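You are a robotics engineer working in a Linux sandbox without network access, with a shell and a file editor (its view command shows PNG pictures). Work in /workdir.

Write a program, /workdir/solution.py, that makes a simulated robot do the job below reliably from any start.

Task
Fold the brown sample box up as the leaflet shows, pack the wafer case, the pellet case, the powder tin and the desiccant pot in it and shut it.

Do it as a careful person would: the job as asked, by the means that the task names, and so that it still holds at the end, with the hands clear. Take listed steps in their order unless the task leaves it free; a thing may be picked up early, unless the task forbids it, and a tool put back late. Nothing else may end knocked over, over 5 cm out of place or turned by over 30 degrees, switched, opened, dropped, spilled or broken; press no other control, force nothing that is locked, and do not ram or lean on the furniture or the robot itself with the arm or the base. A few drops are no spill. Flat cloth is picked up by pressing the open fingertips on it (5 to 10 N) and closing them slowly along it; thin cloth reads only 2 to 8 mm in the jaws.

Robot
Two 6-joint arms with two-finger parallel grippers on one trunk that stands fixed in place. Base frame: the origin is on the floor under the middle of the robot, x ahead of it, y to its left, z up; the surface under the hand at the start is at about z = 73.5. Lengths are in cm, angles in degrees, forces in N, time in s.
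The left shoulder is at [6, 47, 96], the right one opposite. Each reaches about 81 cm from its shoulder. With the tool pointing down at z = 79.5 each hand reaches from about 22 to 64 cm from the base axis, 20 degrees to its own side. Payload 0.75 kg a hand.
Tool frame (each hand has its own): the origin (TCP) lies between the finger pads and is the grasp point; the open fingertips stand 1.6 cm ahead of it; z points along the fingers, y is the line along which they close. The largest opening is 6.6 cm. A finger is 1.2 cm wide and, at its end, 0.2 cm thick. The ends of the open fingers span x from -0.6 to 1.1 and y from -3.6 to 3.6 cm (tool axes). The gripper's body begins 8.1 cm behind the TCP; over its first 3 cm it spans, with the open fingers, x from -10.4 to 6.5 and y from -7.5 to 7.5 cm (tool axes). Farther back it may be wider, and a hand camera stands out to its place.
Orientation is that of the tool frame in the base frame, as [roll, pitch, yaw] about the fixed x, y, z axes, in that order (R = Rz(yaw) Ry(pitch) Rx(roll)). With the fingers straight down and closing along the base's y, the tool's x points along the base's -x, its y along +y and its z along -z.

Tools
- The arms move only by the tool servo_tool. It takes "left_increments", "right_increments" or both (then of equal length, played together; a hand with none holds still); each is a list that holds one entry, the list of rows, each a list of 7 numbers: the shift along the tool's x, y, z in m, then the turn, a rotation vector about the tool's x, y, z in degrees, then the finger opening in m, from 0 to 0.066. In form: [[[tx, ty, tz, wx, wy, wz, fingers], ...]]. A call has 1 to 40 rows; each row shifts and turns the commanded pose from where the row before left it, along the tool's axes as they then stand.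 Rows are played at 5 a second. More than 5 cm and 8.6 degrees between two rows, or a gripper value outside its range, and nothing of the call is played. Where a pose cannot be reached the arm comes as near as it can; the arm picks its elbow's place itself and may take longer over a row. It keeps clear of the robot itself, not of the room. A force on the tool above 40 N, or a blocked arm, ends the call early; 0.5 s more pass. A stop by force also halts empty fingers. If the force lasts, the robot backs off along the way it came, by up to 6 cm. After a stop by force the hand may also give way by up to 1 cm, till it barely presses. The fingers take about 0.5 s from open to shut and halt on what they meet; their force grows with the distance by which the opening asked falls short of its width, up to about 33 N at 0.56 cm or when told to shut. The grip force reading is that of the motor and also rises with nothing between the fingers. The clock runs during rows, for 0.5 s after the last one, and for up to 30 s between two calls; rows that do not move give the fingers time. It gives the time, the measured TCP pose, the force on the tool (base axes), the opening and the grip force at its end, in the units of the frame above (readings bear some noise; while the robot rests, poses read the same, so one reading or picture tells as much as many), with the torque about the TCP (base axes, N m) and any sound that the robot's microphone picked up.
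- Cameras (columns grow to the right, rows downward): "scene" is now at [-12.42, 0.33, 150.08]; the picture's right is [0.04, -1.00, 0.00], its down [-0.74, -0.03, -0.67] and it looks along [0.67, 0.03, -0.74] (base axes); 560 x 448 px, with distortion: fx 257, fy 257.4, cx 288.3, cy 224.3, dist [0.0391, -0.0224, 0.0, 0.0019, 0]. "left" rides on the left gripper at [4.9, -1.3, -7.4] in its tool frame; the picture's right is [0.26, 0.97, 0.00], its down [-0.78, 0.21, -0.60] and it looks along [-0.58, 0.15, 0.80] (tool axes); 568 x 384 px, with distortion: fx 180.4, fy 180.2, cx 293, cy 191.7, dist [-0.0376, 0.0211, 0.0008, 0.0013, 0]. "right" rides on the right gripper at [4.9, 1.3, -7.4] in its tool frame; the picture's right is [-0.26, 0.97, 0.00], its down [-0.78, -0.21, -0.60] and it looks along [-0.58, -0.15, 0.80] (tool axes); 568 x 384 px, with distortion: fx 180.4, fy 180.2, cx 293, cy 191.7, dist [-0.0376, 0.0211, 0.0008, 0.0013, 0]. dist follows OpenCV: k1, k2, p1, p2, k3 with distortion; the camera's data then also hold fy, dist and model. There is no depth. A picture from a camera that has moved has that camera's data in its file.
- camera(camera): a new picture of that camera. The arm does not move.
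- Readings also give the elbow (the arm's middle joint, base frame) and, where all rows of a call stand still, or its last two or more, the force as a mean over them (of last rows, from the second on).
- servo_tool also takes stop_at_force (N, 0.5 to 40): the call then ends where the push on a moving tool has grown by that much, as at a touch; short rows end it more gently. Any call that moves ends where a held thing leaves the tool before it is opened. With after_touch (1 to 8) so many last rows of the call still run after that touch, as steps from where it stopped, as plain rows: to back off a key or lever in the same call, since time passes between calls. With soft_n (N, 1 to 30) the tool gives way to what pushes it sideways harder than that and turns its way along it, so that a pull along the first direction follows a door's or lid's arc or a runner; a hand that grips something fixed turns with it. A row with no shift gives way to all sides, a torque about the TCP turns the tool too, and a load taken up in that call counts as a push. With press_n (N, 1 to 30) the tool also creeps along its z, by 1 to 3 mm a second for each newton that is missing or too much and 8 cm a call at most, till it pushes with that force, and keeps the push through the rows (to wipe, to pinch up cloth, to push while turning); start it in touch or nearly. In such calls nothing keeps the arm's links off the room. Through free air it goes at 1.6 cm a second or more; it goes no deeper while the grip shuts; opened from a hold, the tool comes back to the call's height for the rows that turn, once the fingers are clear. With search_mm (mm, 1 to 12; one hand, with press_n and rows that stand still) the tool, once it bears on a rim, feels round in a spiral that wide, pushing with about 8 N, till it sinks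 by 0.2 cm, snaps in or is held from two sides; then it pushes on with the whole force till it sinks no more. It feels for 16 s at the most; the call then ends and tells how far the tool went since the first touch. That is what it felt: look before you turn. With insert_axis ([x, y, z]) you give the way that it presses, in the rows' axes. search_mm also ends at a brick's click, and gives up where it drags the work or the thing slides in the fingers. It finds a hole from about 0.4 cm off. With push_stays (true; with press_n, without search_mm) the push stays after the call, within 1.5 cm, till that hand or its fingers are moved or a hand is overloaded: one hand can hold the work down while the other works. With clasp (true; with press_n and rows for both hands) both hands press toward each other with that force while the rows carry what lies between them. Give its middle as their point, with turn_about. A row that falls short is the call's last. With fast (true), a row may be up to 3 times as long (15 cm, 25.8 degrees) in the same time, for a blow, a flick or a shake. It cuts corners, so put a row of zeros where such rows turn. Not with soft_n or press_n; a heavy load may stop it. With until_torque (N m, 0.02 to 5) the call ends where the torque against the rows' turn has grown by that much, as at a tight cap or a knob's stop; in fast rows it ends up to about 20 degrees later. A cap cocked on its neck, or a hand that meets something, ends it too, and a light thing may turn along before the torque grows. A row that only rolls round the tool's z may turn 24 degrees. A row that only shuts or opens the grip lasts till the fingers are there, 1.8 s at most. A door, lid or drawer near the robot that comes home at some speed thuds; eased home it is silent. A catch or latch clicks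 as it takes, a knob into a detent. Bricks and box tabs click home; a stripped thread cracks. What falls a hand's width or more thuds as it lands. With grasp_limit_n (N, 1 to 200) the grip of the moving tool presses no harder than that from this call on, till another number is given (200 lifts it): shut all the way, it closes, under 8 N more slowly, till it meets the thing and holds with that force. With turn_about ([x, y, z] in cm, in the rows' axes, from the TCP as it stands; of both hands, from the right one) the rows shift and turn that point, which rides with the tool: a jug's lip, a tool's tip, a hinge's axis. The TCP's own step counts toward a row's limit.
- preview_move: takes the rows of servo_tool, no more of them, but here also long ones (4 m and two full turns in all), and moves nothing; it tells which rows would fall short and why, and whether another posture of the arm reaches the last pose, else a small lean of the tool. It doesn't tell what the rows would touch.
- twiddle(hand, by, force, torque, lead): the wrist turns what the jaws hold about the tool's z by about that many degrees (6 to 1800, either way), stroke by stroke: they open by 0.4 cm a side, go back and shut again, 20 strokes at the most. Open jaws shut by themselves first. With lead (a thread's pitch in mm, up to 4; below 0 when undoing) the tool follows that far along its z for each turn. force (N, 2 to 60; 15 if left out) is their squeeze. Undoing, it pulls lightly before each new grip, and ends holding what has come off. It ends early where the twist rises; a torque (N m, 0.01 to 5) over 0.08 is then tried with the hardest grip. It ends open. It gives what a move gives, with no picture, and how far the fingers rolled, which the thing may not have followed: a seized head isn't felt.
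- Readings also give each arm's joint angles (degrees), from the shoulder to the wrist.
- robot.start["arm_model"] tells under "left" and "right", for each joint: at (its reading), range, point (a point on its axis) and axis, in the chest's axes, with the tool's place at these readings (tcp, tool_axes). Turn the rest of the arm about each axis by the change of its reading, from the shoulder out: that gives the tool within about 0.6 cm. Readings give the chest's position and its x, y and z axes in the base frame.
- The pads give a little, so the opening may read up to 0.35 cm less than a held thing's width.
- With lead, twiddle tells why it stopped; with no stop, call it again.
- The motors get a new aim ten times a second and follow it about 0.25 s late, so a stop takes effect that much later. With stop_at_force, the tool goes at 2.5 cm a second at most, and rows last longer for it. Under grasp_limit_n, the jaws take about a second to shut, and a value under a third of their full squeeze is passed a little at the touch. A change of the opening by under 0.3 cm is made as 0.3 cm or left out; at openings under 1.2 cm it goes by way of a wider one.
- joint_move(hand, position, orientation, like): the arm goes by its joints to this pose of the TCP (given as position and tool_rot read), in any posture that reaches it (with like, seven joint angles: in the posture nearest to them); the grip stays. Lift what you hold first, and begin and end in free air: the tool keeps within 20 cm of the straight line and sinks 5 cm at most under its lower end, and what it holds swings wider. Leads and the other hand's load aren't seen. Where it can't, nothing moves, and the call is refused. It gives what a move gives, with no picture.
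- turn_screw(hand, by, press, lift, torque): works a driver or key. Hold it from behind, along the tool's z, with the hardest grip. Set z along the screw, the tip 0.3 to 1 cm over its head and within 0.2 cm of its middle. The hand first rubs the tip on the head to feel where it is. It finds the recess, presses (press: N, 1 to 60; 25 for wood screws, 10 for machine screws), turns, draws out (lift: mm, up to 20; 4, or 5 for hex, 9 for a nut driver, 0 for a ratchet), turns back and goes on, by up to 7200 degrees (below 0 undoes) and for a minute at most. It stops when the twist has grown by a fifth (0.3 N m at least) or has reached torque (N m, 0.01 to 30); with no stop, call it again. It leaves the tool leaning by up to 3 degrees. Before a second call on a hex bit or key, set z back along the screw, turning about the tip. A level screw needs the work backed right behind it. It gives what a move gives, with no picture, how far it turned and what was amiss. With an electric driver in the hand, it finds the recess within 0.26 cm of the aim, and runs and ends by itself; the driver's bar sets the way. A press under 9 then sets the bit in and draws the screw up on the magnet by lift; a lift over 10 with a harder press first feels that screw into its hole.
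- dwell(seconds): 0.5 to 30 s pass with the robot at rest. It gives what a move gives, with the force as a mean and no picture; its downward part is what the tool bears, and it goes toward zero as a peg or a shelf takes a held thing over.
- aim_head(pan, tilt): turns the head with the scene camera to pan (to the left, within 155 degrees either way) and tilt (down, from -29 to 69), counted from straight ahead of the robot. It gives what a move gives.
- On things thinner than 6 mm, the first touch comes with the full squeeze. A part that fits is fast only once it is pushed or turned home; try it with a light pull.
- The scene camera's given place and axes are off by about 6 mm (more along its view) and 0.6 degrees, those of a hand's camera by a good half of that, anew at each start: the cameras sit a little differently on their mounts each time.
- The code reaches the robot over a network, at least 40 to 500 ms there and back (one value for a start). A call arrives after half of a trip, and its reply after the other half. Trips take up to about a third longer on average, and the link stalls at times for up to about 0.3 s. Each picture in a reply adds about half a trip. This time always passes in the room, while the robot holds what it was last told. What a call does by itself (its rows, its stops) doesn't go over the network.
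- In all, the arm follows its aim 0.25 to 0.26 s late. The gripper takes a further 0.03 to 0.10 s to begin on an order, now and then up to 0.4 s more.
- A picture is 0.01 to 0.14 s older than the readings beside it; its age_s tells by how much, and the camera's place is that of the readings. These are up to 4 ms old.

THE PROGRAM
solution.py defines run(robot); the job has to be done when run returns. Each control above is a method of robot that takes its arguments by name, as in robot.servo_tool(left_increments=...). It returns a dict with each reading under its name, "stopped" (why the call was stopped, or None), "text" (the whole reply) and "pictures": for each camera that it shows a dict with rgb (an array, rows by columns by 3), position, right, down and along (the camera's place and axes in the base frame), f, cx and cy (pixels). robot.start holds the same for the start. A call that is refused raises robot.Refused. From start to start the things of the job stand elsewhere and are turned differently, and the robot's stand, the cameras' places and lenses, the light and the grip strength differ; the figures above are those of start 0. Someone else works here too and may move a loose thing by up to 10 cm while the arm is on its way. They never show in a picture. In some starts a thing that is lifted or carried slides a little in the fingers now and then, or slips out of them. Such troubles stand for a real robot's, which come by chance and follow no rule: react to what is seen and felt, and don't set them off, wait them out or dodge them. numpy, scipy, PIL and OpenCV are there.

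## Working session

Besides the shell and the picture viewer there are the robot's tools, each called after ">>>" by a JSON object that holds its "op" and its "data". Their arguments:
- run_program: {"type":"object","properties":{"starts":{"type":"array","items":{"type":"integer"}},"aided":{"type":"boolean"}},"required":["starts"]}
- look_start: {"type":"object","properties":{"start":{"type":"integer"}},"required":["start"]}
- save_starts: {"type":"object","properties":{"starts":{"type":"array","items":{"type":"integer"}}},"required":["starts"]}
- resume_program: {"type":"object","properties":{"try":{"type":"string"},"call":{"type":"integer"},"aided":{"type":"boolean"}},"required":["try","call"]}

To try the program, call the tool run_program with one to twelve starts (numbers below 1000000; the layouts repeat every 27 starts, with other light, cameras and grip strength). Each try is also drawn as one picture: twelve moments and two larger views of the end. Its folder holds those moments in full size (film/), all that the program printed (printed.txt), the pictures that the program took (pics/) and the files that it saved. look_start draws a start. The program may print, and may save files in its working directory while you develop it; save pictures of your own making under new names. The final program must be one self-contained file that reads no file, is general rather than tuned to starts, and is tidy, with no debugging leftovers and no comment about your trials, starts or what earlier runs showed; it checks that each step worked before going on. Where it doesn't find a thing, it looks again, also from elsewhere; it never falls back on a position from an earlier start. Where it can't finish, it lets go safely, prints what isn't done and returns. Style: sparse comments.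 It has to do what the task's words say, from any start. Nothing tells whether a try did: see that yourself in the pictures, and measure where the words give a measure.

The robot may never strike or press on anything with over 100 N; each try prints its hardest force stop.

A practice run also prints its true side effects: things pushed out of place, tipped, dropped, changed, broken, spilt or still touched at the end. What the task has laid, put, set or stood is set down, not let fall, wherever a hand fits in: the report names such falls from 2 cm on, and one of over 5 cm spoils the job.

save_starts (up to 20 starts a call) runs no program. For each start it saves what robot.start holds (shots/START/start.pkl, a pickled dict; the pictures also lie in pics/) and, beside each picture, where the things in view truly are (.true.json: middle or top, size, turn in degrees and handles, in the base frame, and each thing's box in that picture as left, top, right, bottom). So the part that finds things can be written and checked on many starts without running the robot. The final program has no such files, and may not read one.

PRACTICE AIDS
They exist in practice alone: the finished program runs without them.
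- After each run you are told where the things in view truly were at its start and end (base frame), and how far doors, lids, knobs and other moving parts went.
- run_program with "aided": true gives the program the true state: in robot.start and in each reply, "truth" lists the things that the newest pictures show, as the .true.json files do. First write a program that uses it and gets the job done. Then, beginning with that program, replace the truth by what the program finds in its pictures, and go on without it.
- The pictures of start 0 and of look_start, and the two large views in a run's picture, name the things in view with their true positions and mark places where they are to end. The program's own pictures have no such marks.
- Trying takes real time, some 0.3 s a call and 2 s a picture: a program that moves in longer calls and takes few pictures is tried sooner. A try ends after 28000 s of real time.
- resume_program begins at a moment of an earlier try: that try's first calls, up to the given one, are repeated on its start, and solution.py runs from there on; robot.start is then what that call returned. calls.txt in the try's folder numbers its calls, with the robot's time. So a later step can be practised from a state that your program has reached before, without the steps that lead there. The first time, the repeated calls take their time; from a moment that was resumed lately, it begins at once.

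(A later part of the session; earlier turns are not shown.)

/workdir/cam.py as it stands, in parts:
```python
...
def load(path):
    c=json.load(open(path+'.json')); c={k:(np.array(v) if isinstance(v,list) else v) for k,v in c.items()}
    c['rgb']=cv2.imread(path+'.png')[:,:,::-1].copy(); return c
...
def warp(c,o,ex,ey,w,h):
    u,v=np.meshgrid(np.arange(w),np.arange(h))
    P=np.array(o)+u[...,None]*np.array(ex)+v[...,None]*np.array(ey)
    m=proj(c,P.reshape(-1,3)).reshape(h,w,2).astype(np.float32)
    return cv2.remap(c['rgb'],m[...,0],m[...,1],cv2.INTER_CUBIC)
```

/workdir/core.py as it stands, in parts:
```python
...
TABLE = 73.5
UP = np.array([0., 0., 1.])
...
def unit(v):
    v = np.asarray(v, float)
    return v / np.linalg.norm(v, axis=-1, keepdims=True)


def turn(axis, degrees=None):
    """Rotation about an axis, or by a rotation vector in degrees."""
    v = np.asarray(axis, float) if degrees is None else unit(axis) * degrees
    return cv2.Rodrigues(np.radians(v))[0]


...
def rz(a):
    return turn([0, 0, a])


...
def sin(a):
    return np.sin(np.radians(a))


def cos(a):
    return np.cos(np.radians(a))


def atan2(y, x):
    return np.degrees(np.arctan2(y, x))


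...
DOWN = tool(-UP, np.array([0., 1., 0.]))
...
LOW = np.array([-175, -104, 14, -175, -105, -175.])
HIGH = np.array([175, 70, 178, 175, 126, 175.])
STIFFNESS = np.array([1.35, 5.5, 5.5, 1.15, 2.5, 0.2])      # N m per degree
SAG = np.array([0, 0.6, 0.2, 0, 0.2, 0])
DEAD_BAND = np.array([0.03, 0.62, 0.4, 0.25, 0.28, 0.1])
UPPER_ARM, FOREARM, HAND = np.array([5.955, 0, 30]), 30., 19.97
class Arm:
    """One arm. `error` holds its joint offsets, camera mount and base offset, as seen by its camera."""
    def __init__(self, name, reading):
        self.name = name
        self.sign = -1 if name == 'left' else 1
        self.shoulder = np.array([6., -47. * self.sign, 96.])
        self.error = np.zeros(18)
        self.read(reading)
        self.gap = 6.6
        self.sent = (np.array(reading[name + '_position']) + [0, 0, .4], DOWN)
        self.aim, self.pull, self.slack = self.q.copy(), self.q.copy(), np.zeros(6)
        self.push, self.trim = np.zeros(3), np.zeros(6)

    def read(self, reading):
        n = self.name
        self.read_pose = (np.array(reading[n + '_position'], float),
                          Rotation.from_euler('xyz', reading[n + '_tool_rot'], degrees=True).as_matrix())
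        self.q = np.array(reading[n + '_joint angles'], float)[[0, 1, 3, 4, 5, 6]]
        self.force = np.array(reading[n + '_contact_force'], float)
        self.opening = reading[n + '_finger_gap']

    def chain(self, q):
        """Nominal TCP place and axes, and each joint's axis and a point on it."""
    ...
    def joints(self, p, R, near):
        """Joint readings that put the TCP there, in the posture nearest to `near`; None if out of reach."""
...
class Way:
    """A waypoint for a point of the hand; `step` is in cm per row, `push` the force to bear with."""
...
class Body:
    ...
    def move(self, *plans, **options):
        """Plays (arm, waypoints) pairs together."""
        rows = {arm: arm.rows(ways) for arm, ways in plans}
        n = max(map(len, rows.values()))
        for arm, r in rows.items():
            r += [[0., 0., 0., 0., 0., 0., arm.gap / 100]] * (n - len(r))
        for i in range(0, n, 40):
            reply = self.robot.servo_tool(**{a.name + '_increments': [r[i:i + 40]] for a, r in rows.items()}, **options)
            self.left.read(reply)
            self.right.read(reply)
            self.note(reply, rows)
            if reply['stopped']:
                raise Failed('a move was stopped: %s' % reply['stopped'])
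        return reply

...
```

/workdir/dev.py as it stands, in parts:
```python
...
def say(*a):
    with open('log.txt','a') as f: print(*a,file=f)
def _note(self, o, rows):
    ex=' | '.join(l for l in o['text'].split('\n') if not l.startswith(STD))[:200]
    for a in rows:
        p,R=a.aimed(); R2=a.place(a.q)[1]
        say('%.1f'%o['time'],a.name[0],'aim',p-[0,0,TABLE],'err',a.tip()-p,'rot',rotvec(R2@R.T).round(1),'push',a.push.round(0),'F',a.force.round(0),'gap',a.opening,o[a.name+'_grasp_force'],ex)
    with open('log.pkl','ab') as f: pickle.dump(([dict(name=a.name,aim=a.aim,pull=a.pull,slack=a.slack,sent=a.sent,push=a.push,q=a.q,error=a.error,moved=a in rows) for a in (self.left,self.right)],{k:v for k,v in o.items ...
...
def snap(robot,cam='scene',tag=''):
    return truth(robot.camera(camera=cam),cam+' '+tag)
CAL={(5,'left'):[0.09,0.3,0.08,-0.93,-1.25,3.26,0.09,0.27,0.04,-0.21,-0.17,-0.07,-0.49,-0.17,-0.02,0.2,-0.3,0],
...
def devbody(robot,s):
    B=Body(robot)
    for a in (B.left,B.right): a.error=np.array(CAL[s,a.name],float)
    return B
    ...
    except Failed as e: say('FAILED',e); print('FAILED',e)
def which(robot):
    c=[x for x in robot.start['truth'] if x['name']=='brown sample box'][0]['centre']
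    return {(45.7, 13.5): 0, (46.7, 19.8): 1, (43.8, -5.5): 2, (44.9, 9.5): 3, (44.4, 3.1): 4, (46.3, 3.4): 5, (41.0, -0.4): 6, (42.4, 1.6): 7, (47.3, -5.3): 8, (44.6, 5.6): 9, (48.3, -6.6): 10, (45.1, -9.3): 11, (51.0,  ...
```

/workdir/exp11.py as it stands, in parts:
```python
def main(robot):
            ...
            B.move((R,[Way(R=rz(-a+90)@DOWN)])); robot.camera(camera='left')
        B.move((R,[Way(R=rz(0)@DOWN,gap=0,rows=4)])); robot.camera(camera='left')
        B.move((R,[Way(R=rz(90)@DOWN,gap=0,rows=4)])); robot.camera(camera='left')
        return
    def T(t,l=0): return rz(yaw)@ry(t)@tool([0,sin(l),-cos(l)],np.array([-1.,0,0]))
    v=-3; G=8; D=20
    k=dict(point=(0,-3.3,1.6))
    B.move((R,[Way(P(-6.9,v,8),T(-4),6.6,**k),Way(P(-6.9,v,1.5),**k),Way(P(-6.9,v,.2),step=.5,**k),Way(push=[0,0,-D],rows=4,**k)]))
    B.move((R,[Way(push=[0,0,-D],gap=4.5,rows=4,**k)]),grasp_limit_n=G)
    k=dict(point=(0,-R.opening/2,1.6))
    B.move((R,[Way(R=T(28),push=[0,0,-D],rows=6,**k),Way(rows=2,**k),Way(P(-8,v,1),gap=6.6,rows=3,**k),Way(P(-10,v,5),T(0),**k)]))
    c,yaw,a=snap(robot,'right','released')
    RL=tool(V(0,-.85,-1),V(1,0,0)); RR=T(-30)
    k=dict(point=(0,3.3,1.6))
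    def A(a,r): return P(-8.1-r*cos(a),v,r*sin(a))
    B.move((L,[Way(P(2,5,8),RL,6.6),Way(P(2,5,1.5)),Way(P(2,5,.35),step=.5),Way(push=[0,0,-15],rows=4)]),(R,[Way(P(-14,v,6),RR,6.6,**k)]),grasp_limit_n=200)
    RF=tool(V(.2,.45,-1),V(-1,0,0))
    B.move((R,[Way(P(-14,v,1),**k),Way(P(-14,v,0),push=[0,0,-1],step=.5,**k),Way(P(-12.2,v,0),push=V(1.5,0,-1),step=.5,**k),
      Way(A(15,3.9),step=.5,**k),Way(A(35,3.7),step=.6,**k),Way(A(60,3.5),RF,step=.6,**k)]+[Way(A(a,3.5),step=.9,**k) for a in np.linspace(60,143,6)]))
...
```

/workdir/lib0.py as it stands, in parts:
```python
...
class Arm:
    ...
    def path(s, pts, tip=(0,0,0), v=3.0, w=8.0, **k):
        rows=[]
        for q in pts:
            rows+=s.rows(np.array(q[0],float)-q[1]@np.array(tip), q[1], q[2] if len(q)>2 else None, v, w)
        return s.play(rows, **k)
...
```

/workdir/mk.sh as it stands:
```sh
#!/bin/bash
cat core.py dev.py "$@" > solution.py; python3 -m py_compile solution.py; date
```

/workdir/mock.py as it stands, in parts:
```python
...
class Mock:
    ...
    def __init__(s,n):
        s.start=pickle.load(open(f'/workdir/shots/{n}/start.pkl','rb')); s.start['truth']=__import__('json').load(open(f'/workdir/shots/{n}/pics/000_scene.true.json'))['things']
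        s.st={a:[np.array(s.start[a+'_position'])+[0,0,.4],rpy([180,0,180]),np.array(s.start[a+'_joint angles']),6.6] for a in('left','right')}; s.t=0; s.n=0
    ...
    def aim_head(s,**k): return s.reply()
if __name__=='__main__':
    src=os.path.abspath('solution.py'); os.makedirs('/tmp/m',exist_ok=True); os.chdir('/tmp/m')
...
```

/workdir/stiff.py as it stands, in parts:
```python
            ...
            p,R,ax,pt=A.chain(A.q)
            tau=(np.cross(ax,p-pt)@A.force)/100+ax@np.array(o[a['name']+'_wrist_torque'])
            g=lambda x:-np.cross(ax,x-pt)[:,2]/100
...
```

View /workdir/v/a.jpg

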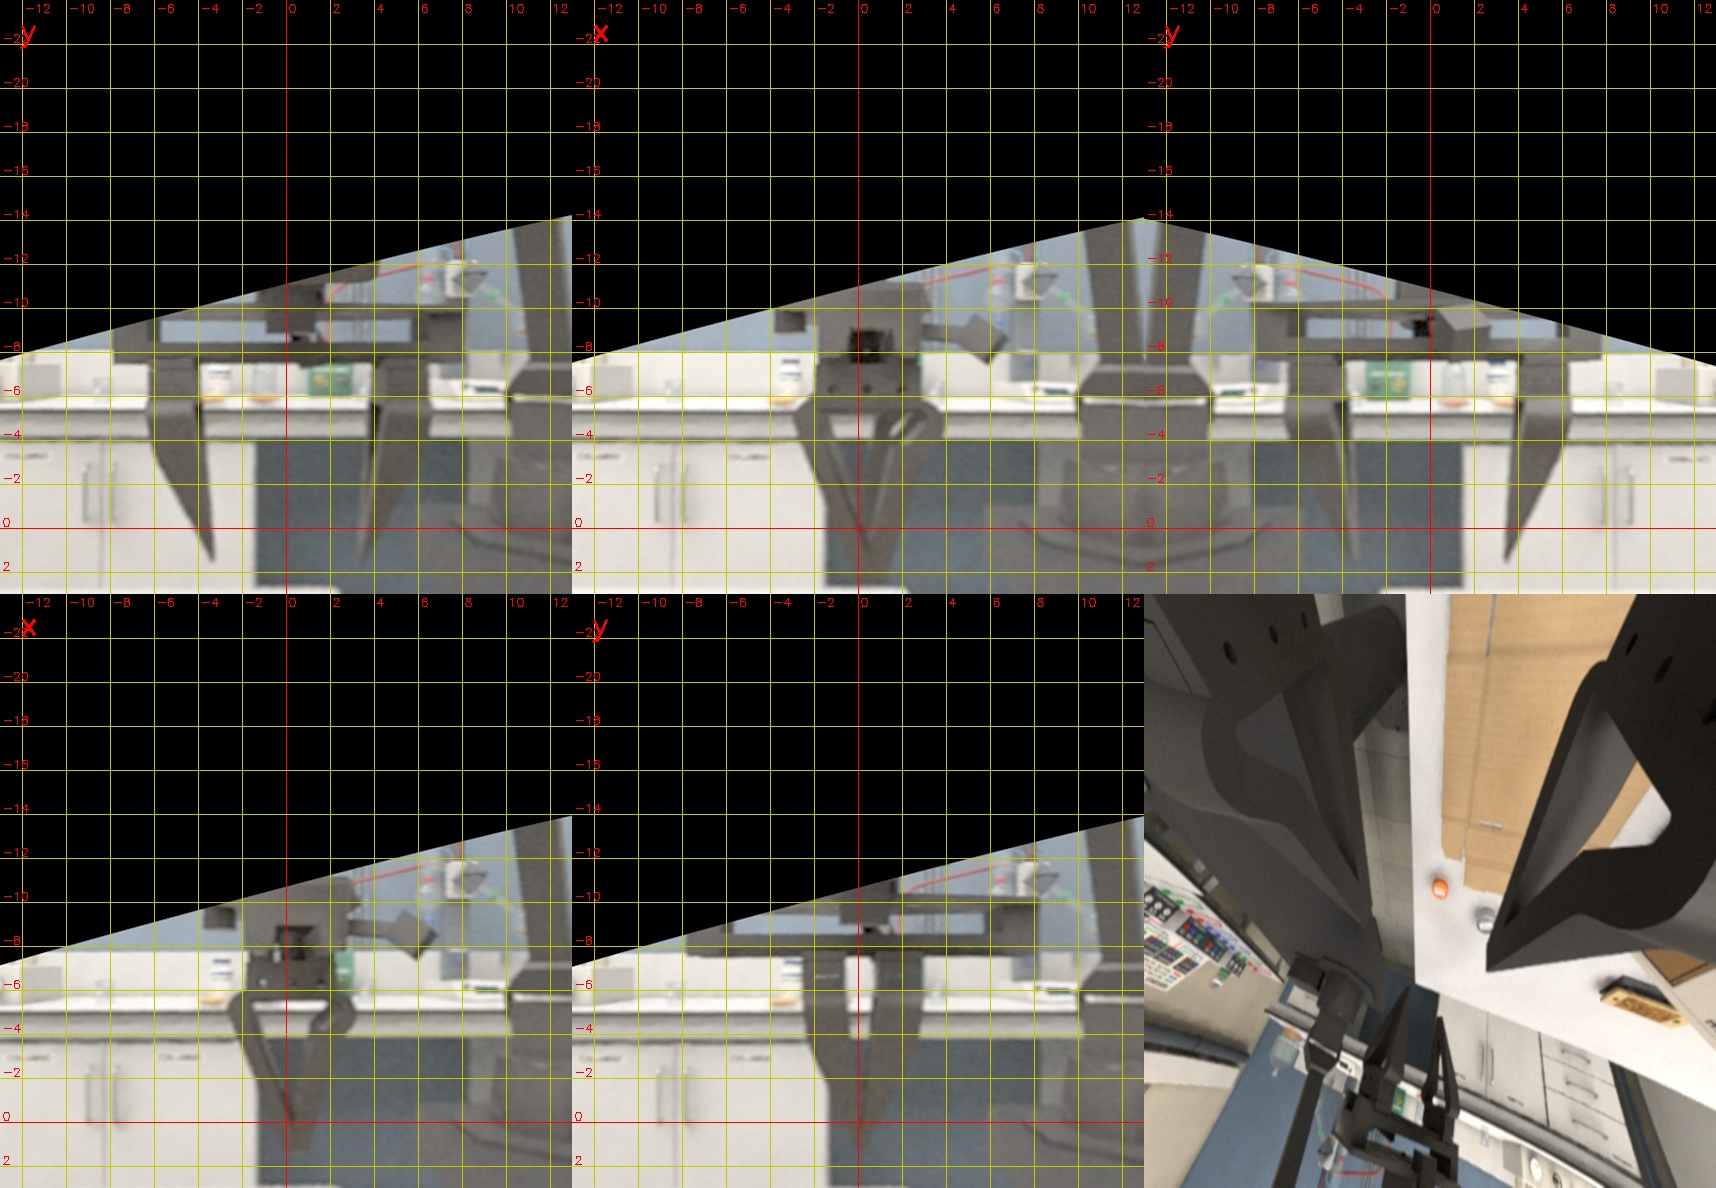

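```bash
cd /workdir
cat > lay.py <<'E'
import cam,json,cv2,numpy as np
ims=[];s=3.2
for n in range(27):
    c=cam.load(f'shots/{n}/pics/000_scene'); im=cam.warp(c,[78,62,73.5],[0,-1/s,0],[-1/s,0,0],int(124*s),int(56*s))[:,:,::-1].copy()
    px=lambda x,y:(int((62-y)*s),int((78-x)*s))
    for t in json.load(open(f'shots/{n}/pics/000_scene.true.json'))['things']+json.load(open(f'shots/{n}/pics/000_left.true.json'))['things']+json.load(open(f'shots/{n}/pics/000_right.true.json'))['things']:
        if 'box' not in t['name']: cv2.circle(im,px(*t['centre'][:2]),9,(0,0,255),1)
    cv2.rectangle(im,px(40+13,-6+30.7),px(40-13,-6-18),(0,160,0),1); cv2.putText(im,str(n),(5,20),0,.7,(255,0,0),2)
    ims.append(im)
ims.append(ims[0]*0)
cv2.imwrite('v/a.jpg',np.vstack([np.hstack(ims[i:i+4]) for i in range(0,28,4)]))
E
python3 lay.py
```

```text
(no output)
```

View /workdir/v/a.jpg

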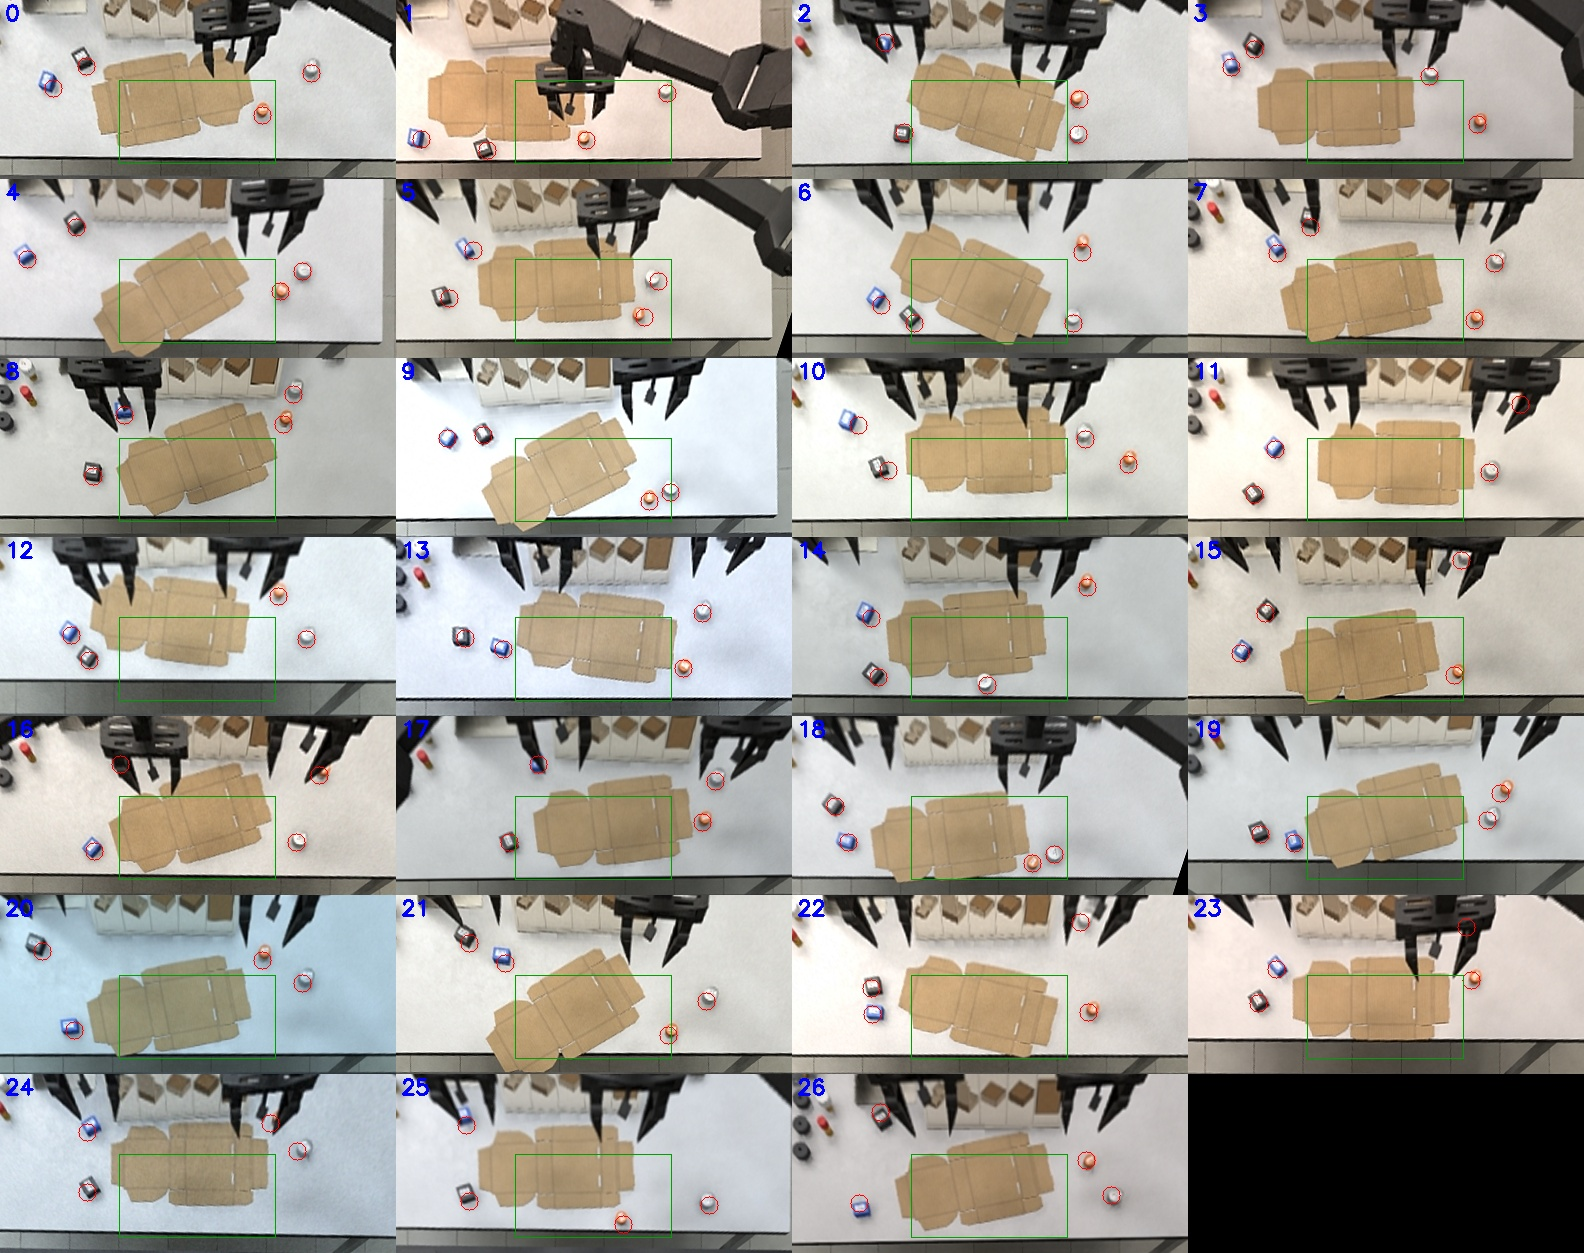

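```bash
cd /workdir && for g in osmesa egl; do MUJOCO_GL=$g python3 -c "
import mujoco
m=mujoco.MjModel.from_xml_string('<mujoco><worldbody><geom size=\"1\"/></worldbody></mujoco>');d=mujoco.MjData(m);r=mujoco.Renderer(m,100,100);r.update_scene(d);print('$g',r.render().shape)" 2>&1 | tail -1; done; python3 - <<'E'
import json,numpy as np
from core import *
np.set_printoptions(precision=2,suppress=True)
import glob
for n in (10,23):
  seen={}
  for f in glob.glob(f'shots/{n}/pics/*.true.json'):
    for t in json.load(open(f))['things']: seen[t['name']]=t
  b=seen['brown sample box']
  for k,t in seen.items():
    if 'pivot' in t: print(k[17:],rz(-b['yaw'])@(np.array(t['pivot'])-b['centre']),rz(-b['yaw'])@(np.array(t['centre'])-b['centre']),t['axis'])
E
```

```text
AttributeError: 'NoneType' object has no attribute 'glGetError'
AttributeError: 'NoneType' object has no attribute 'eglQueryString'
left side [-8.1  -0.06  0.  ] [-10.6   -0.11   0.  ] [-0.02, 1.0, 0.0]
left front ear [-10.53  -7.42   0.  ] [-10.48 -10.32   0.  ] [-1.0, -0.02, 0.0]
left lid wing [-7.86 19.54  0.  ] [-9.65 19.87  0.  ] [-0.02, 1.0, 0.0]
left back ear [-10.68   7.19   0.  ] [-10.63   9.89   0.  ] [1.0, 0.02, 0.0]
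front wall [ 0.07 -7.7   0.  ] [  0.02 -10.1    0.  ] [-1.0, -0.02, 0.0]
lid [-0.08 12.4   0.  ] [-0.16 19.61  0.  ] [1.0, 0.02, 0.0]
wall top [  0.08 -12.5    0.  ] [  0.07 -12.9    0.  ] [-1.0, -0.02, 0.0]
back wall [-0.07  7.6   0.  ] [-0.03 10.    0.  ] [1.0, 0.02, 0.0]
inner wall [  0.07 -13.2    0.  ] [  0.13 -15.6    0.  ] [-1.0, -0.02, 0.0]
lid flap [-0.13 26.71  0.  ] [-0.2  28.71  0.  ] [1.0, 0.02, 0.0]
left front ear [-10.6  -7.4   0. ] [-10.5 -10.3   0. ] [-1.0, 0.0, 0.0]
left side [-8.1  0.   0. ] [-10.5  -0.1   0. ] [0.0, 1.0, 0.0]
left lid wing [-7.8 19.6  0. ] [-9.6 19.9  0. ] [0.0, 1.0, 0.0]
front wall [ 0.1 -7.7  0. ] [  0.1 -10.1   0. ] [-1.0, 0.0, 0.0]
wall top [  0.1 -12.5   0. ] [  0.1 -12.8   0. ] [-1.0, 0.0, 0.0]
lid [ 0.  12.4  0. ] [-0.1 19.6  0. ] [1.0, 0.0, 0.0]
inner wall [  0.1 -13.2   0. ] [  0.1 -15.5   0. ] [-1.0, 0.0, 0.0]
left back ear [-10.6   7.3   0. ] [-10.6  10.    0. ] [1.0, 0.0, 0.0]
lid flap [-0.1 26.7  0. ] [-0.1 28.7  0. ] [1.0, 0.0, 0.0]
back wall [0.  7.6 0. ] [ 0.  10.1  0. ] [1.0, 0.0, 0.0]
```

```bash
cd /workdir && cat > geo.py <<'E'


# ---------------------------------------------------------------- the box

CARD = .25


def panels():
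    """Each panel's parent, crease (a point and the axis that folds it up) and outline in the flat blank.

    u runs across the blank, v from the front wall towards the lid."""
    def both(half):
        return half + [(-u, v) for u, v in half[::-1]]
    out = {'base': (None, None, None, both([(8.1, -7.68), (8.1, 7.63)]))}
    for name, parent, v, half in (('front', 'base', -7.68, [(8.22, -7.68), (8.22, -12.5)]),
                                  ('top', 'front', -12.5, [(7.91, -12.5), (7.87, -13.2)]),
                                  ('inner', 'top', -13.2, [(7.87, -13.2), (7.6, -17.8)]),
                                  ('back', 'base', 7.63, [(8.12, 7.63), (8.12, 12.4)]),
                                  ('lid', 'back', 12.4, [(7.88, 12.4), (7.88, 26.7)]),
                                  ('flap', 'lid', 26.7, [(7.25, 26.7), (6.05, 30.68)])):
        out[name] = (parent, (0, v), (np.sign(v), 0), both(half))
    for s, n in ((-1, 'near '), (1, 'far ')):
        for name, parent, point, axis, outline in (
                ('side', 'base', (8.1, 0), (0, -s), [(8.1, -7.3), (12.95, -7.3), (12.95, 7.22), (8.1, 7.22)]),
                ('front ear', n + 'side', (0, -7.35), (-1, 0),
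                 [(8.5, -7.35), (8.5, -13.37), (11.8, -13.37), (12.77, -11.35), (12.77, -7.35)]),
                ('back ear', n + 'side', (0, 7.3), (1, 0),
                 [(8.5, 7.3), (12.77, 7.3), (12.77, 10.75), (11.8, 12.8), (8.5, 12.8)]),
                ('wing', 'lid', (7.75, 0), (0, -s), [(7.8, 13.0), (8.7, 13.28), (9.75, 14.13), (10.65, 15.37),
                                                     (11.7, 17.4), (11.7, 24.5), (7.8, 26.03)])):
            out[n + name] = (parent, (s * point[0], point[1]), axis, [(s * u, v) for u, v in outline])
    return out


PANELS = panels()
E
cat > sim.py <<'E'
"""local physics stand-in: python3 sim.py START [x y yaw]"""
import sys,pickle,json,runpy,os,numpy as np,mujoco,cv2
exec(open('/workdir/core.py').read()); exec(open('/workdir/geo.py').read())
np.set_printoptions(precision=2,suppress=True,linewidth=200)
KC=float(os.environ.get('KC',.0055))/14.4; MU=float(os.environ.get('MU',.5))
LEN={'side':14.5,'ear':4.3,'front':16.4,'top':15.8,'inner':15.7,'back':16.2,'lid':15.7,'flap':14.5,'wing':13}
f=lambda a:' '.join('%.5f'%x for x in np.ravel(a))
def build(box,yaw,edge,items):
    A=[]
    def mesh(n,v): A.append(f'<mesh name="{n}" vertex="{f(np.array(v)/100)}"/>'); return f'type="mesh" mesh="{n}"'
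    def panel(n):
        par,pt,ax,ol=PANELS[n]; m=mesh(n,[(u,v,z) for u,v in ol for z in(-CARD/2,CARD/2)])
        s=f'<geom name="{n}" {m} density="220" friction="{MU}" rgba=".8 .62 .4 1" solref="0.004 1" solimp=".95 .99 .0005"/>'+''.join(panel(k) for k in PANELS if PANELS[k][0]==n)
        if par is None: return f'<body name="{n}" pos="{box[0]/100} {box[1]/100} {(TABLE+CARD/2)/100}" euler="0 0 {yaw}"><joint type="free" armature="2e-5"/>{s}</body>'
        k=KC*LEN[n.split()[-1]]
        return f'<body name="{n}"><joint name="{n}" pos="{pt[0]/100} {pt[1]/100} 0" axis="{ax[0]} {ax[1]} 0" stiffness="{k*57.3}" frictionloss="{k*4.2}" solreffriction="0.003 1" solimpfriction=".99 .999 .001" damping="{k*2}" armature="3e-5"/>{s}</body>'
    def arm(n,s):
        g=lambda nm,t,c='.25 .25 .25 1',fr=.6:f'<geom name="{n} {nm}" {t} rgba="{c}" friction="{fr}" mass=".15" solref="0.004 1" solimp=".95 .99 .0005"/>'
        bx=lambda lo,hi:f'type="box" pos="{f((np.array(lo)+hi)/200)}" size="{f((np.array(hi)-lo)/200)}"'
        J=lambda j,ax:f'<joint name="{n}{j}" axis="{ax}" damping="{STIFFNESS[j]*57.3*.12}" armature="{STIFFNESS[j]*.05}" frictionloss="{STIFFNESS[j]*DEAD_BAND[j]}" solreffriction="0.004 1" solimpfriction=".99 .999 .001"/>'
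        fing=''
        for k in(1,-1):
            v=[(x,k*y,z) for z,xs,ys in((1.6,(-.15,.8),(0,.2)),(-2,(-1.35,1.9),(.24,2.0)),(-5,(-2.4,2.8),(.45,2.9)),(-7.7,(-2,2.4),(.62,2.9))) for x in xs for y in ys]
            fing+=f'<body name="{n}f{k}" gravcomp="1"><joint name="{n}f{k}" type="slide" axis="0 {k} 0" damping="60" armature=".3" range="0 .033"/>{g("finger%d"%k,mesh(n+"f%d"%k,v),fr=1.)}</body>'
        hand=g('rails',bx((-2,-7.5,-10.5),(2.4,7.5,-7.7)))+g('camera',bx((2.4,1.3*s-2,-9.7),(6.5,1.3*s+2,-7.3)))+g('bracket',bx((-10.4,-2.5,-13),(-2,2.5,-8.5)))+g('motor',bx((-3.5,-3,-18),(3,3,-10.5)))+fing
        cap=lambda a,r:f'type="capsule" fromto="0 0 0 {f(np.array(a)/100)}" size="{r/100}"'
        return f'''<body gravcomp="1" pos="0.06 {-.47*s} .96">{J(0,f"0 0 {s}")}<geom type="sphere" size=".04" mass="1" contype="0" conaffinity="0"/><body gravcomp="1">{J(1,"0 1 0")}{g("upper",cap(UPPER_ARM,3))}
<body gravcomp="1" pos="{f(UPPER_ARM/100)}">{J(2,"0 1 0")}{J(3,f"0 0 {s}")}{g("forearm",cap((0,0,29),3))}<body gravcomp="1" pos="0 0 .3">{J(4,"0 1 0")}{J(5,f"0 0 {s}")}<geom type="sphere" size=".02" mass=".1" contype="0" conaffinity="0"/>
<body name="{n}hand" gravcomp="1" pos="0 0 {HAND/100}">{hand}</body></body></body></body></body>'''
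    it=''.join(f'<body name="{t["name"]}" pos="{f(np.array(t["centre"])/100)}" euler="0 0 {t["yaw"]}"><freejoint/><geom name="{t["name"]}" '+(f'type="box" size="{f(np.array(t["size"])/200)}"' if 'case' in t['name'] else f'type="cylinder" size="{t["size"][0]/200} {t["size"][2]/200}"')+' mass=".03" friction=".5" rgba=".3 .4 .9 1"/></body>' for t in items)
    W=f'<geom name="table" type="box" pos="{edge/100+.4} 0 {TABLE/100-.02}" size=".4 .8 .02" friction=".4" rgba=".95 .95 .95 1" solref="0.004 1" solimp=".95 .99 .0005"/><geom name="leaflet" type="box" pos=".68 0 .86" size=".01 .22 .125" rgba=".9 .9 .7 1"/><geom name="plate" type="box" pos="0 0 .82" size=".16 .6 .01" rgba=".4 .4 .4 1"/>'+panel('base')+arm('left',-1)+arm('right',1)+it
    act=''.join(''.join(f'<position joint="{n}{j}" kp="{STIFFNESS[j]*57.3}"/>' for j in range(6))+f'<position joint="{n}f1" kp="23600" forcerange="-66 66"/>' for n in('left','right'))
    eq=''.join(f'<joint joint1="{n}f1" joint2="{n}f-1" solref="0.003 1" solimp=".99 .999 .001"/>' for n in('left','right'))
    ex=''.join(f'<exclude body1="{n}f1" body2="{n}f-1"/>' for n in('left','right'))+'<exclude body1="front" body2="inner"/>'+''.join(f'<exclude body1="{a}" body2="{n} {b}"/>' for n in('near','far') for a,b in(('back','side'),('front','side'),('top','side'),('back','wing'),('flap','wing')))
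    return f'<mujoco><option timestep="0.001" integrator="implicitfast" cone="elliptic" impratio="10"/><asset>{"".join(A)}</asset><worldbody>{W}</worldbody><contact>{ex}</contact><equality>{eq}</equality><actuator>{act}</actuator></mujoco>'
REAL={'near':'left','far':'right'}
def realname(n):
    w=n.split(); k=' '.join(w[1:]) if w[0] in REAL else n
    return 'brown sample box '+(REAL[w[0]]+' ' if w[0] in REAL else '')+{'front':'front wall','top':'wall top','inner':'inner wall','back':'back wall','flap':'lid flap','wing':'lid wing'}.get(k,k)
class Sim:
    class Refused(Exception): pass
    local=True
    def __init__(s,n,pose=None,state=None):
        s.start=pickle.load(open(f'/workdir/shots/{n}/start.pkl','rb')); T=json.load(open(f'/workdir/shots/{n}/pics/000_scene.true.json'))['things']
        b=[t for t in T if t['name']=='brown sample box'][0]; s.items=[t for t in T if 'box' not in t['name']] if not pose else []
        pose=pose or (*b['centre'][:2],b['yaw'])
        s.m=m=mujoco.MjModel.from_xml_string(build(pose[:2],pose[2],float(os.environ.get('EDGE',30)),s.items)); s.d=d=mujoco.MjData(m)
        s.arm={a:Arm(a,s.start) for a in('left','right')}; s.cmd={}; s.limit={}
        for i,(a,A) in enumerate(s.arm.items()):
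            for j in range(6): d.joint(f'{a}{j}').qpos=np.radians(A.q[j]); d.ctrl[7*i+j]=np.radians(A.q[j])
            d.joint(a+'f1').qpos=d.joint(a+'f-1').qpos=d.ctrl[7*i+6]=.033
            s.cmd[a]=[A.sent[0].copy(),DOWN.copy(),A.q.copy(),6.6]
        s.hinges=[k for k in PANELS if k!='base']; s.adr=np.array([m.joint(k).qposadr[0] for k in s.hinges]); s.top=np.zeros(len(s.adr)); s.shots=[]; s.locked=False
        for k,v in (state or {}).items():
            i=s.hinges.index(k); s.top[i]=np.radians(v+4.2)/.555; d.qpos[s.adr[i]]=np.radians(v)
        s.hits={}; s.plastic(); mujoco.mj_forward(m,d); s.start.update(truth=s.truth())
    def plastic(s):
        q=s.d.qpos[s.adr]; s.top=np.maximum(s.top,q); s.m.qpos_spring[s.adr]=.555*s.top-np.minimum(.555*s.top,np.radians(8.4))
        a=dict(zip(s.hinges,np.degrees(q)))
        if not s.locked and abs(a['front']-90)<10 and a['top']+a['inner']>172:
            s.locked=True; s.hits['CLICK']=0
        if s.locked:
            for k in('front','top','inner'): j=s.m.joint(k); j.stiffness=5; s.m.qpos_spring[j.qposadr[0]]=np.pi/2
    def truth(s):
        d=s.d; b=d.body('base'); R=b.xmat.reshape(3,3)
        out=[dict(name='brown sample box',centre=[round(float(x),1) for x in b.xpos*100],yaw=round(float(atan2(R[1,0],R[0,0])),1),tilt=round(float(np.degrees(np.arccos(min(R[2,2],1))))))]
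        out+=[dict(name=realname(k),now=float(np.degrees(d.qpos[a]))) for k,a in zip(s.hinges,s.adr)]
        for t in s.items:
            b=d.body(t['name']); out.append(dict(t,centre=list(b.xpos*100),yaw=atan2(b.xmat[3],b.xmat[0])))
        return out
    def run(s,T,c1=None):
        m,d=s.m,s.d; c0=d.ctrl.copy(); n=int(round(T/.02))
        for i in range(n):
            if c1 is not None: d.ctrl[:]=c0+(c1-c0)*(i+1)/n
            mujoco.mj_step(m,d,20); s.plastic(); F=np.zeros(6)
            for k in range(d.ncon):
                c=d.contact[k]; a,b=m.geom(c.geom1).name,m.geom(c.geom2).name; r=[x.startswith(('left ','right ')) for x in(a,b)]
                if all(r) or any(x and 'finger' not in y for x,y in zip(r,(a,b))) or(any(r) and ('leaflet' in(a,b) or 'plate' in(a,b))):
                    mujoco.mj_contactForce(m,d,k,F); s.hits[a+'/'+b]=max(s.hits.get(a+'/'+b,0),round(F[0]))
    def reply(s,txt=''):
        d=s.d; o={'time':round(d.time,1),'stopped':None,'text':txt+(' HITS %s'%s.hits if s.hits else ''),'pictures':{}}; s.hits={}
        for i,(a,A) in enumerate(s.arm.items()):
            q=np.degrees([d.joint(f'{a}{j}').qpos[0] for j in range(6)]); p,R,ax,pt=A.chain(q)
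            tau=STIFFNESS*(q-np.degrees(d.ctrl[7*i:7*i+6])); W=np.linalg.lstsq(np.c_[np.cross(ax,p-pt)/100,ax],tau,rcond=1e-3)[0]
            o.update({a+'_position':list(p),a+'_tool_rot':list(Rotation.from_matrix(R).as_euler('xyz',degrees=True)),a+'_contact_force':list(W[:3]),a+'_wrist_torque':list(W[3:]),a+'_finger_gap':round(d.joint(a+'f1').qpos[0]*200,2),a+'_grasp_force':round(-d.actuator_force[7*i+6]/2,1),a+'_joint angles':list(np.insert(q,2,0))})
        return o
    def servo_tool(s,**k):
        R_={a:k[a+'_increments'][0] for a in s.arm if a+'_increments' in k}; txt=''
        for i,a in enumerate(s.arm):
            if a in R_ and 'grasp_limit_n' in k: s.m.actuator_forcerange[7*i+6,0]=-2*min(k['grasp_limit_n'],33)
        for r in range(len(next(iter(R_.values())))):
            c=s.d.ctrl.copy()
            for i,(a,A) in enumerate(s.arm.items()):
                if a not in R_: continue
                w=np.array(R_[a][r]); S=s.cmd[a]; assert np.linalg.norm(w[:3])<=.05 and np.linalg.norm(w[3:6])<=8.6 and 0<=w[6]<=.066001 and len(R_[a])<=40
                S[0]=S[0]+S[1]@w[:3]*100; S[1]=S[1]@turn(w[3:6]); q=A.joints(S[0],S[1],S[2])
                if q is None or (q<LOW).any() or (q>HIGH).any(): txt='LIMIT %s %s'%(a,q if q is None else q.round(0))
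                if q is not None: S[2]=np.clip(q,LOW,HIGH)
                c[7*i:7*i+6]=np.radians(S[2]+SAG); c[7*i+6]=w[6]/2
            s.run(.2,c)
        s.run(.7); return s.reply(txt)
    def render(s,eye,look,w=300,h=220,fov=1.5):
        m,d=s.m,s.d; z=unit(np.array(look)-eye); x=unit(np.cross(z,UP)); y=np.cross(z,x); u,v=np.meshgrid(np.arange(w)-w/2,np.arange(h)-h/2)
        vec=unit(z+(u[...,None]*x+v[...,None]*y)/w/fov).reshape(-1,3); n=len(vec); gid=np.zeros(n,np.int32); dist=np.zeros(n); nor=np.zeros(n*3)
        mujoco.mj_multiRay(m,d,np.array(eye)/100,vec.ravel(),None,True,-1,gid,dist,nor,n,10.)
        sh=.5+.5*np.abs(nor.reshape(-1,3)@unit([-.3,-.5,.8])); im=np.where(gid[:,None]<0,.75,m.geom_rgba[gid,2::-1]*sh[:,None]).reshape(h,w,3)
        g=gid.reshape(h,w); im[1:][g[1:]!=g[:-1]]*=.6; im[:,1:][g[:,1:]!=g[:,:-1]]*=.6
        return (im*255).astype(np.uint8)
    def view(s,tag=''):
        c=s.d.body('base').xpos*100+[0,0,4]+np.array(eval(os.environ.get('LOOK','0,0,0')))
        im=np.vstack([s.render(c+e,c) for e in eval(os.environ.get('EYES','[-50,0,12],[-32,-18,45]'))]); cv2.putText(im,tag,(3,14),0,.45,(0,0,255),1); s.shots.append(im)
    def camera(s,camera): return {'pictures':s.start['pictures'],'truth':s.truth()}
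    def dwell(s,seconds): s.run(min(seconds,1)); return s.reply()
    def aim_head(s,**k): return s.reply()
    def sheet(s):
        I=s.shots[-12:]
        if not I: return
        n=min(6,len(I))
        while len(I)%n: I.append(I[0]*0)
        cv2.imwrite('/workdir/v/a.jpg',np.vstack([np.hstack(I[i:i+n]) for i in range(0,len(I),n)]),[1,85])
if __name__=='__main__':
    src=os.path.abspath('solution.py'); os.makedirs('/tmp/m',exist_ok=True); os.chdir('/tmp/m'); os.system('rm -f log.*')
    S=Sim(int(sys.argv[1]),eval(sys.argv[2]) if len(sys.argv)>2 else None,eval(sys.argv[3]) if len(sys.argv)>3 else None)
    try: runpy.run_path(src)['run'](S)
    finally: S.sheet(); os.system('cut -c1-170 log.txt'+(' | grep -E "TRUTH|HITS|LIMIT|FAIL|^#"' if not os.environ.get('ALL') else '')); print('END',S.d.time)
E
python3 - <<'E'
t=open('/workdir/dev.py').read()
t=t.replace("""    return truth(robot.camera(camera=cam),cam+' '+tag)""","""    if hasattr(robot,'local') and not tag.startswith('_'): robot.view(tag)
    return truth(robot.camera(camera=cam),cam+' '+tag)""")
t=t.replace("""    for a in (B.left,B.right): a.error""","""    if not hasattr(robot,'local'):
      for a in (B.left,B.right): a.error""")
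t=t.replace("""def which(robot):
""","""def which(robot):
    if hasattr(robot,'local'): return 10
""")
t=t.replace("say('%.1f'%o['time'],a.name[0],'aim'","say('%.1f'%o['time'],a.name[0],ex,'aim'").replace("o[a.name+'_grasp_force'],ex)","o[a.name+'_grasp_force'])")
open('/workdir/dev.py','w').write(t)
E
sed -i 's/cat core.py dev.py/cat core.py geo.py dev.py/' mk.sh; ./mk.sh exp11.py; time python3 sim.py 10
```

```text
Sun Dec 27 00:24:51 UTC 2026
   TRUTH  [48.3, -6.6, 73.6] 1.0 0 (14)
   TRUTH right released [48.4, -6.5, 73.6] 1.0 0 (14)
   TRUTH right top [49.4, -5.9, 73.6] 2.4 0 frontwall=1 Lside=10 (14)
   TRUTH right released [49.4, -5.9, 73.6] 2.3 0 frontwall=1 Lside=9 Rside=0 (14)
   TRUTH right top 45 [49.4, -5.8, 73.6] 2.4 0 frontwall=1 Lside=3 (14)
   TRUTH right released [49.6, -5.7, 73.6] 2.4 0 frontwall=1 (14)
   TRUTH right top 90 [49.5, -5.7, 73.6] 2.3 0 frontwall=1 Lside=4 (14)
   TRUTH right released [49.5, -5.7, 73.6] 2.3 0 frontwall=1 Lfrontear=-0 (14)
   TRUTH right top 120 [49.5, -5.7, 73.6] 2.2 0 frontwall=1 Lside=4 Rside=0 (14)
   TRUTH right released [49.5, -5.7, 73.6] 2.2 0 frontwall=1 Lside=5 Rside=1 (14)
   TRUTH right top 150 [49.4, -5.6, 73.6] 2.1 0 frontwall=1 Lside=5 Rside=1 (14)
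   TRUTH right released [49.4, -5.6, 73.6] 2.1 0 frontwall=1 Lside=6 Rside=1 (14)
   TRUTH right  [49.4, -5.6, 73.6] 2.0 0 frontwall=1 Lside=6 Rside=1 (14)
   TRUTH left  [49.4, -5.6, 73.6] 2.0 0 frontwall=1 Lside=6 Rside=1 (14)
END 47.99999999997883
real	0m9.853s
user	0m9.606s
sys	0m0.171s
```

```bash
cd /workdir && cat >> sim.py <<'E'
E
python3 - <<'E'
t=open('/workdir/sim.py').read()
t=t.replace("    def plastic(s):","""    def cheat(s,k,v):
        i=s.hinges.index(k); s.top[i]=max(s.top[i],np.radians(v+4.2)/.555); s.d.qpos[s.adr[i]]=np.radians(v); s.plastic()
    def plastic(s):""")
open('/workdir/sim.py','w').write(t)
t=open('/workdir/exp11.py').read()
t=t.replace("    k=dict(point=(0,-R.opening/2,1.6))\n","    k=dict(point=(0,-R.opening/2,1.6)); snap(robot,'right','closed')\n    B.move((R,[Way(R=T(8),push=[0,0,-D],rows=6,**k)])); snap(robot,'right','8'); return\n")
open('/workdir/e.py','w').write(t)
E
./mk.sh e.py; ALL=1 LOOK=-9,-3,-2 EYES='[0,-20,1],[-12,-8,15]' python3 sim.py 10
```

```text
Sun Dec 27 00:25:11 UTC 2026
   TRUTH  [48.3, -6.6, 73.6] 1.0 0 (14)
5.1 r  aim [38.16 -9.78 -0.03] err [-0.01 -0.04  0.25] rot [ 0.3  0.4 -0.5] push [  0.   0. -20.] F [-0. -1. 32.] gap 6.58 -1.3
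6.6 r  aim [38.16 -9.78 -0.03] err [-0.93  0.04  0.15] rot [-0.6  1.4  0.9] push [  0.   0. -20.] F [-1.  0. 37.] gap 4.69 8.0
   TRUTH right closed [48.1, -6.6, 73.6] 0.6 0 (14)
8.5 r  aim [38.18 -9.78  0.46] err [-0.59  0.22  0.11] rot [-0.2  0.5  0.2] push [  0.   0. -20.] F [-22. -21.  30.] gap 4.43 -3.9
   TRUTH right 8 [48.2, -6.6, 73.6] 0.6 0 (14)
END 8.500000000000728
```

View /workdir/v/a.jpg

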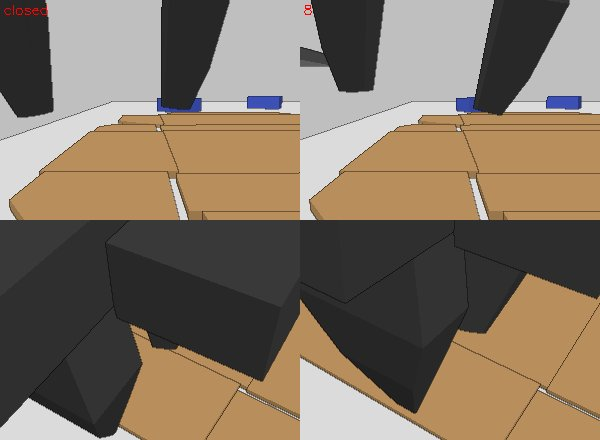

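```bash
cd /workdir && python3 - <<'E'
t=open('/workdir/sim.py').read()
a=t.index("    def render("); b=t.index("    def view(")
t=t[:a]+'''    def render(s,eye,look,w=300,h=220,fov=1.5):
        from scipy.spatial import ConvexHull
        m,d=s.m,s.d; z=unit(np.array(look)-eye); x=unit(np.cross(z,UP)); y=np.cross(z,x); u,v=np.meshgrid(np.arange(w)-w/2,np.arange(h)-h/2)
        vec=unit(z+(u[...,None]*x+v[...,None]*y)/w/fov).reshape(-1,3).astype(np.float32); n=len(vec); best=np.full(n,1e9); gid=np.full(n,-1); sh=np.ones(n)
        if not hasattr(s,'hull'):
            s.hull={}
            for g in range(m.ngeom):
                if not m.geom_contype[g]: continue
                S=m.geom_size[g]; t=m.geom_type[g]; i=m.geom_dataid[g]
                if t==7: V=m.mesh_vert[m.mesh_vertadr[i]:m.mesh_vertadr[i]+m.mesh_vertnum[i]]
                elif t==6: V=np.array([[a,b,c] for a in(-1,1) for b in(-1,1) for c in(-1,1)])*S
                else: V=np.array([[S[0]*cos(a),S[0]*sin(a),c*S[1]] for a in range(0,360,45) for c in(-1,1)])
                s.hull[g]=np.unique(ConvexHull(V*100).equations.round(4),axis=0)
        for g,E in s.hull.items():
            N=(E[:,:3]@d.geom_xmat[g].reshape(3,3).T).astype(np.float32); o=(N@(eye-d.geom_xpos[g]*100)+E[:,3]).astype(np.float32); a=vec@N.T+1e-9; t=-o/a
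            tin=np.where(a<0,t,-1e9); t0=tin.max(1); ok=(t0<np.where(a>0,t,1e9).min(1))&(t0>0)&(t0<best)
            best[ok]=t0[ok]; gid[ok]=g; sh[ok]=(.5+.5*np.abs(N@unit([-.3,-.5,.8])))[tin[ok].argmax(1)]
        im=np.where(gid[:,None]<0,.75,m.geom_rgba[gid,2::-1]*sh[:,None]).reshape(h,w,3)
        g=gid.reshape(h,w); im[1:][g[1:]!=g[:-1]]*=.6; im[:,1:][g[:,1:]!=g[:,:-1]]*=.6
        return (im*255).astype(np.uint8)
'''+t[b:]
t=t.replace("c='.25 .25 .25 1'","c='.45 .5 .6 1' if s>0 else '.45 .6 .45 1'")
open('/workdir/sim.py','w').write(t)
E
time ALL=1 LOOK=-9,-3,-2 EYES='[0,-20,1],[-22,-18,15]' python3 sim.py 10 >/dev/null
```

```text
real	0m3.464s
user	0m5.227s
sys	0m0.086s
```

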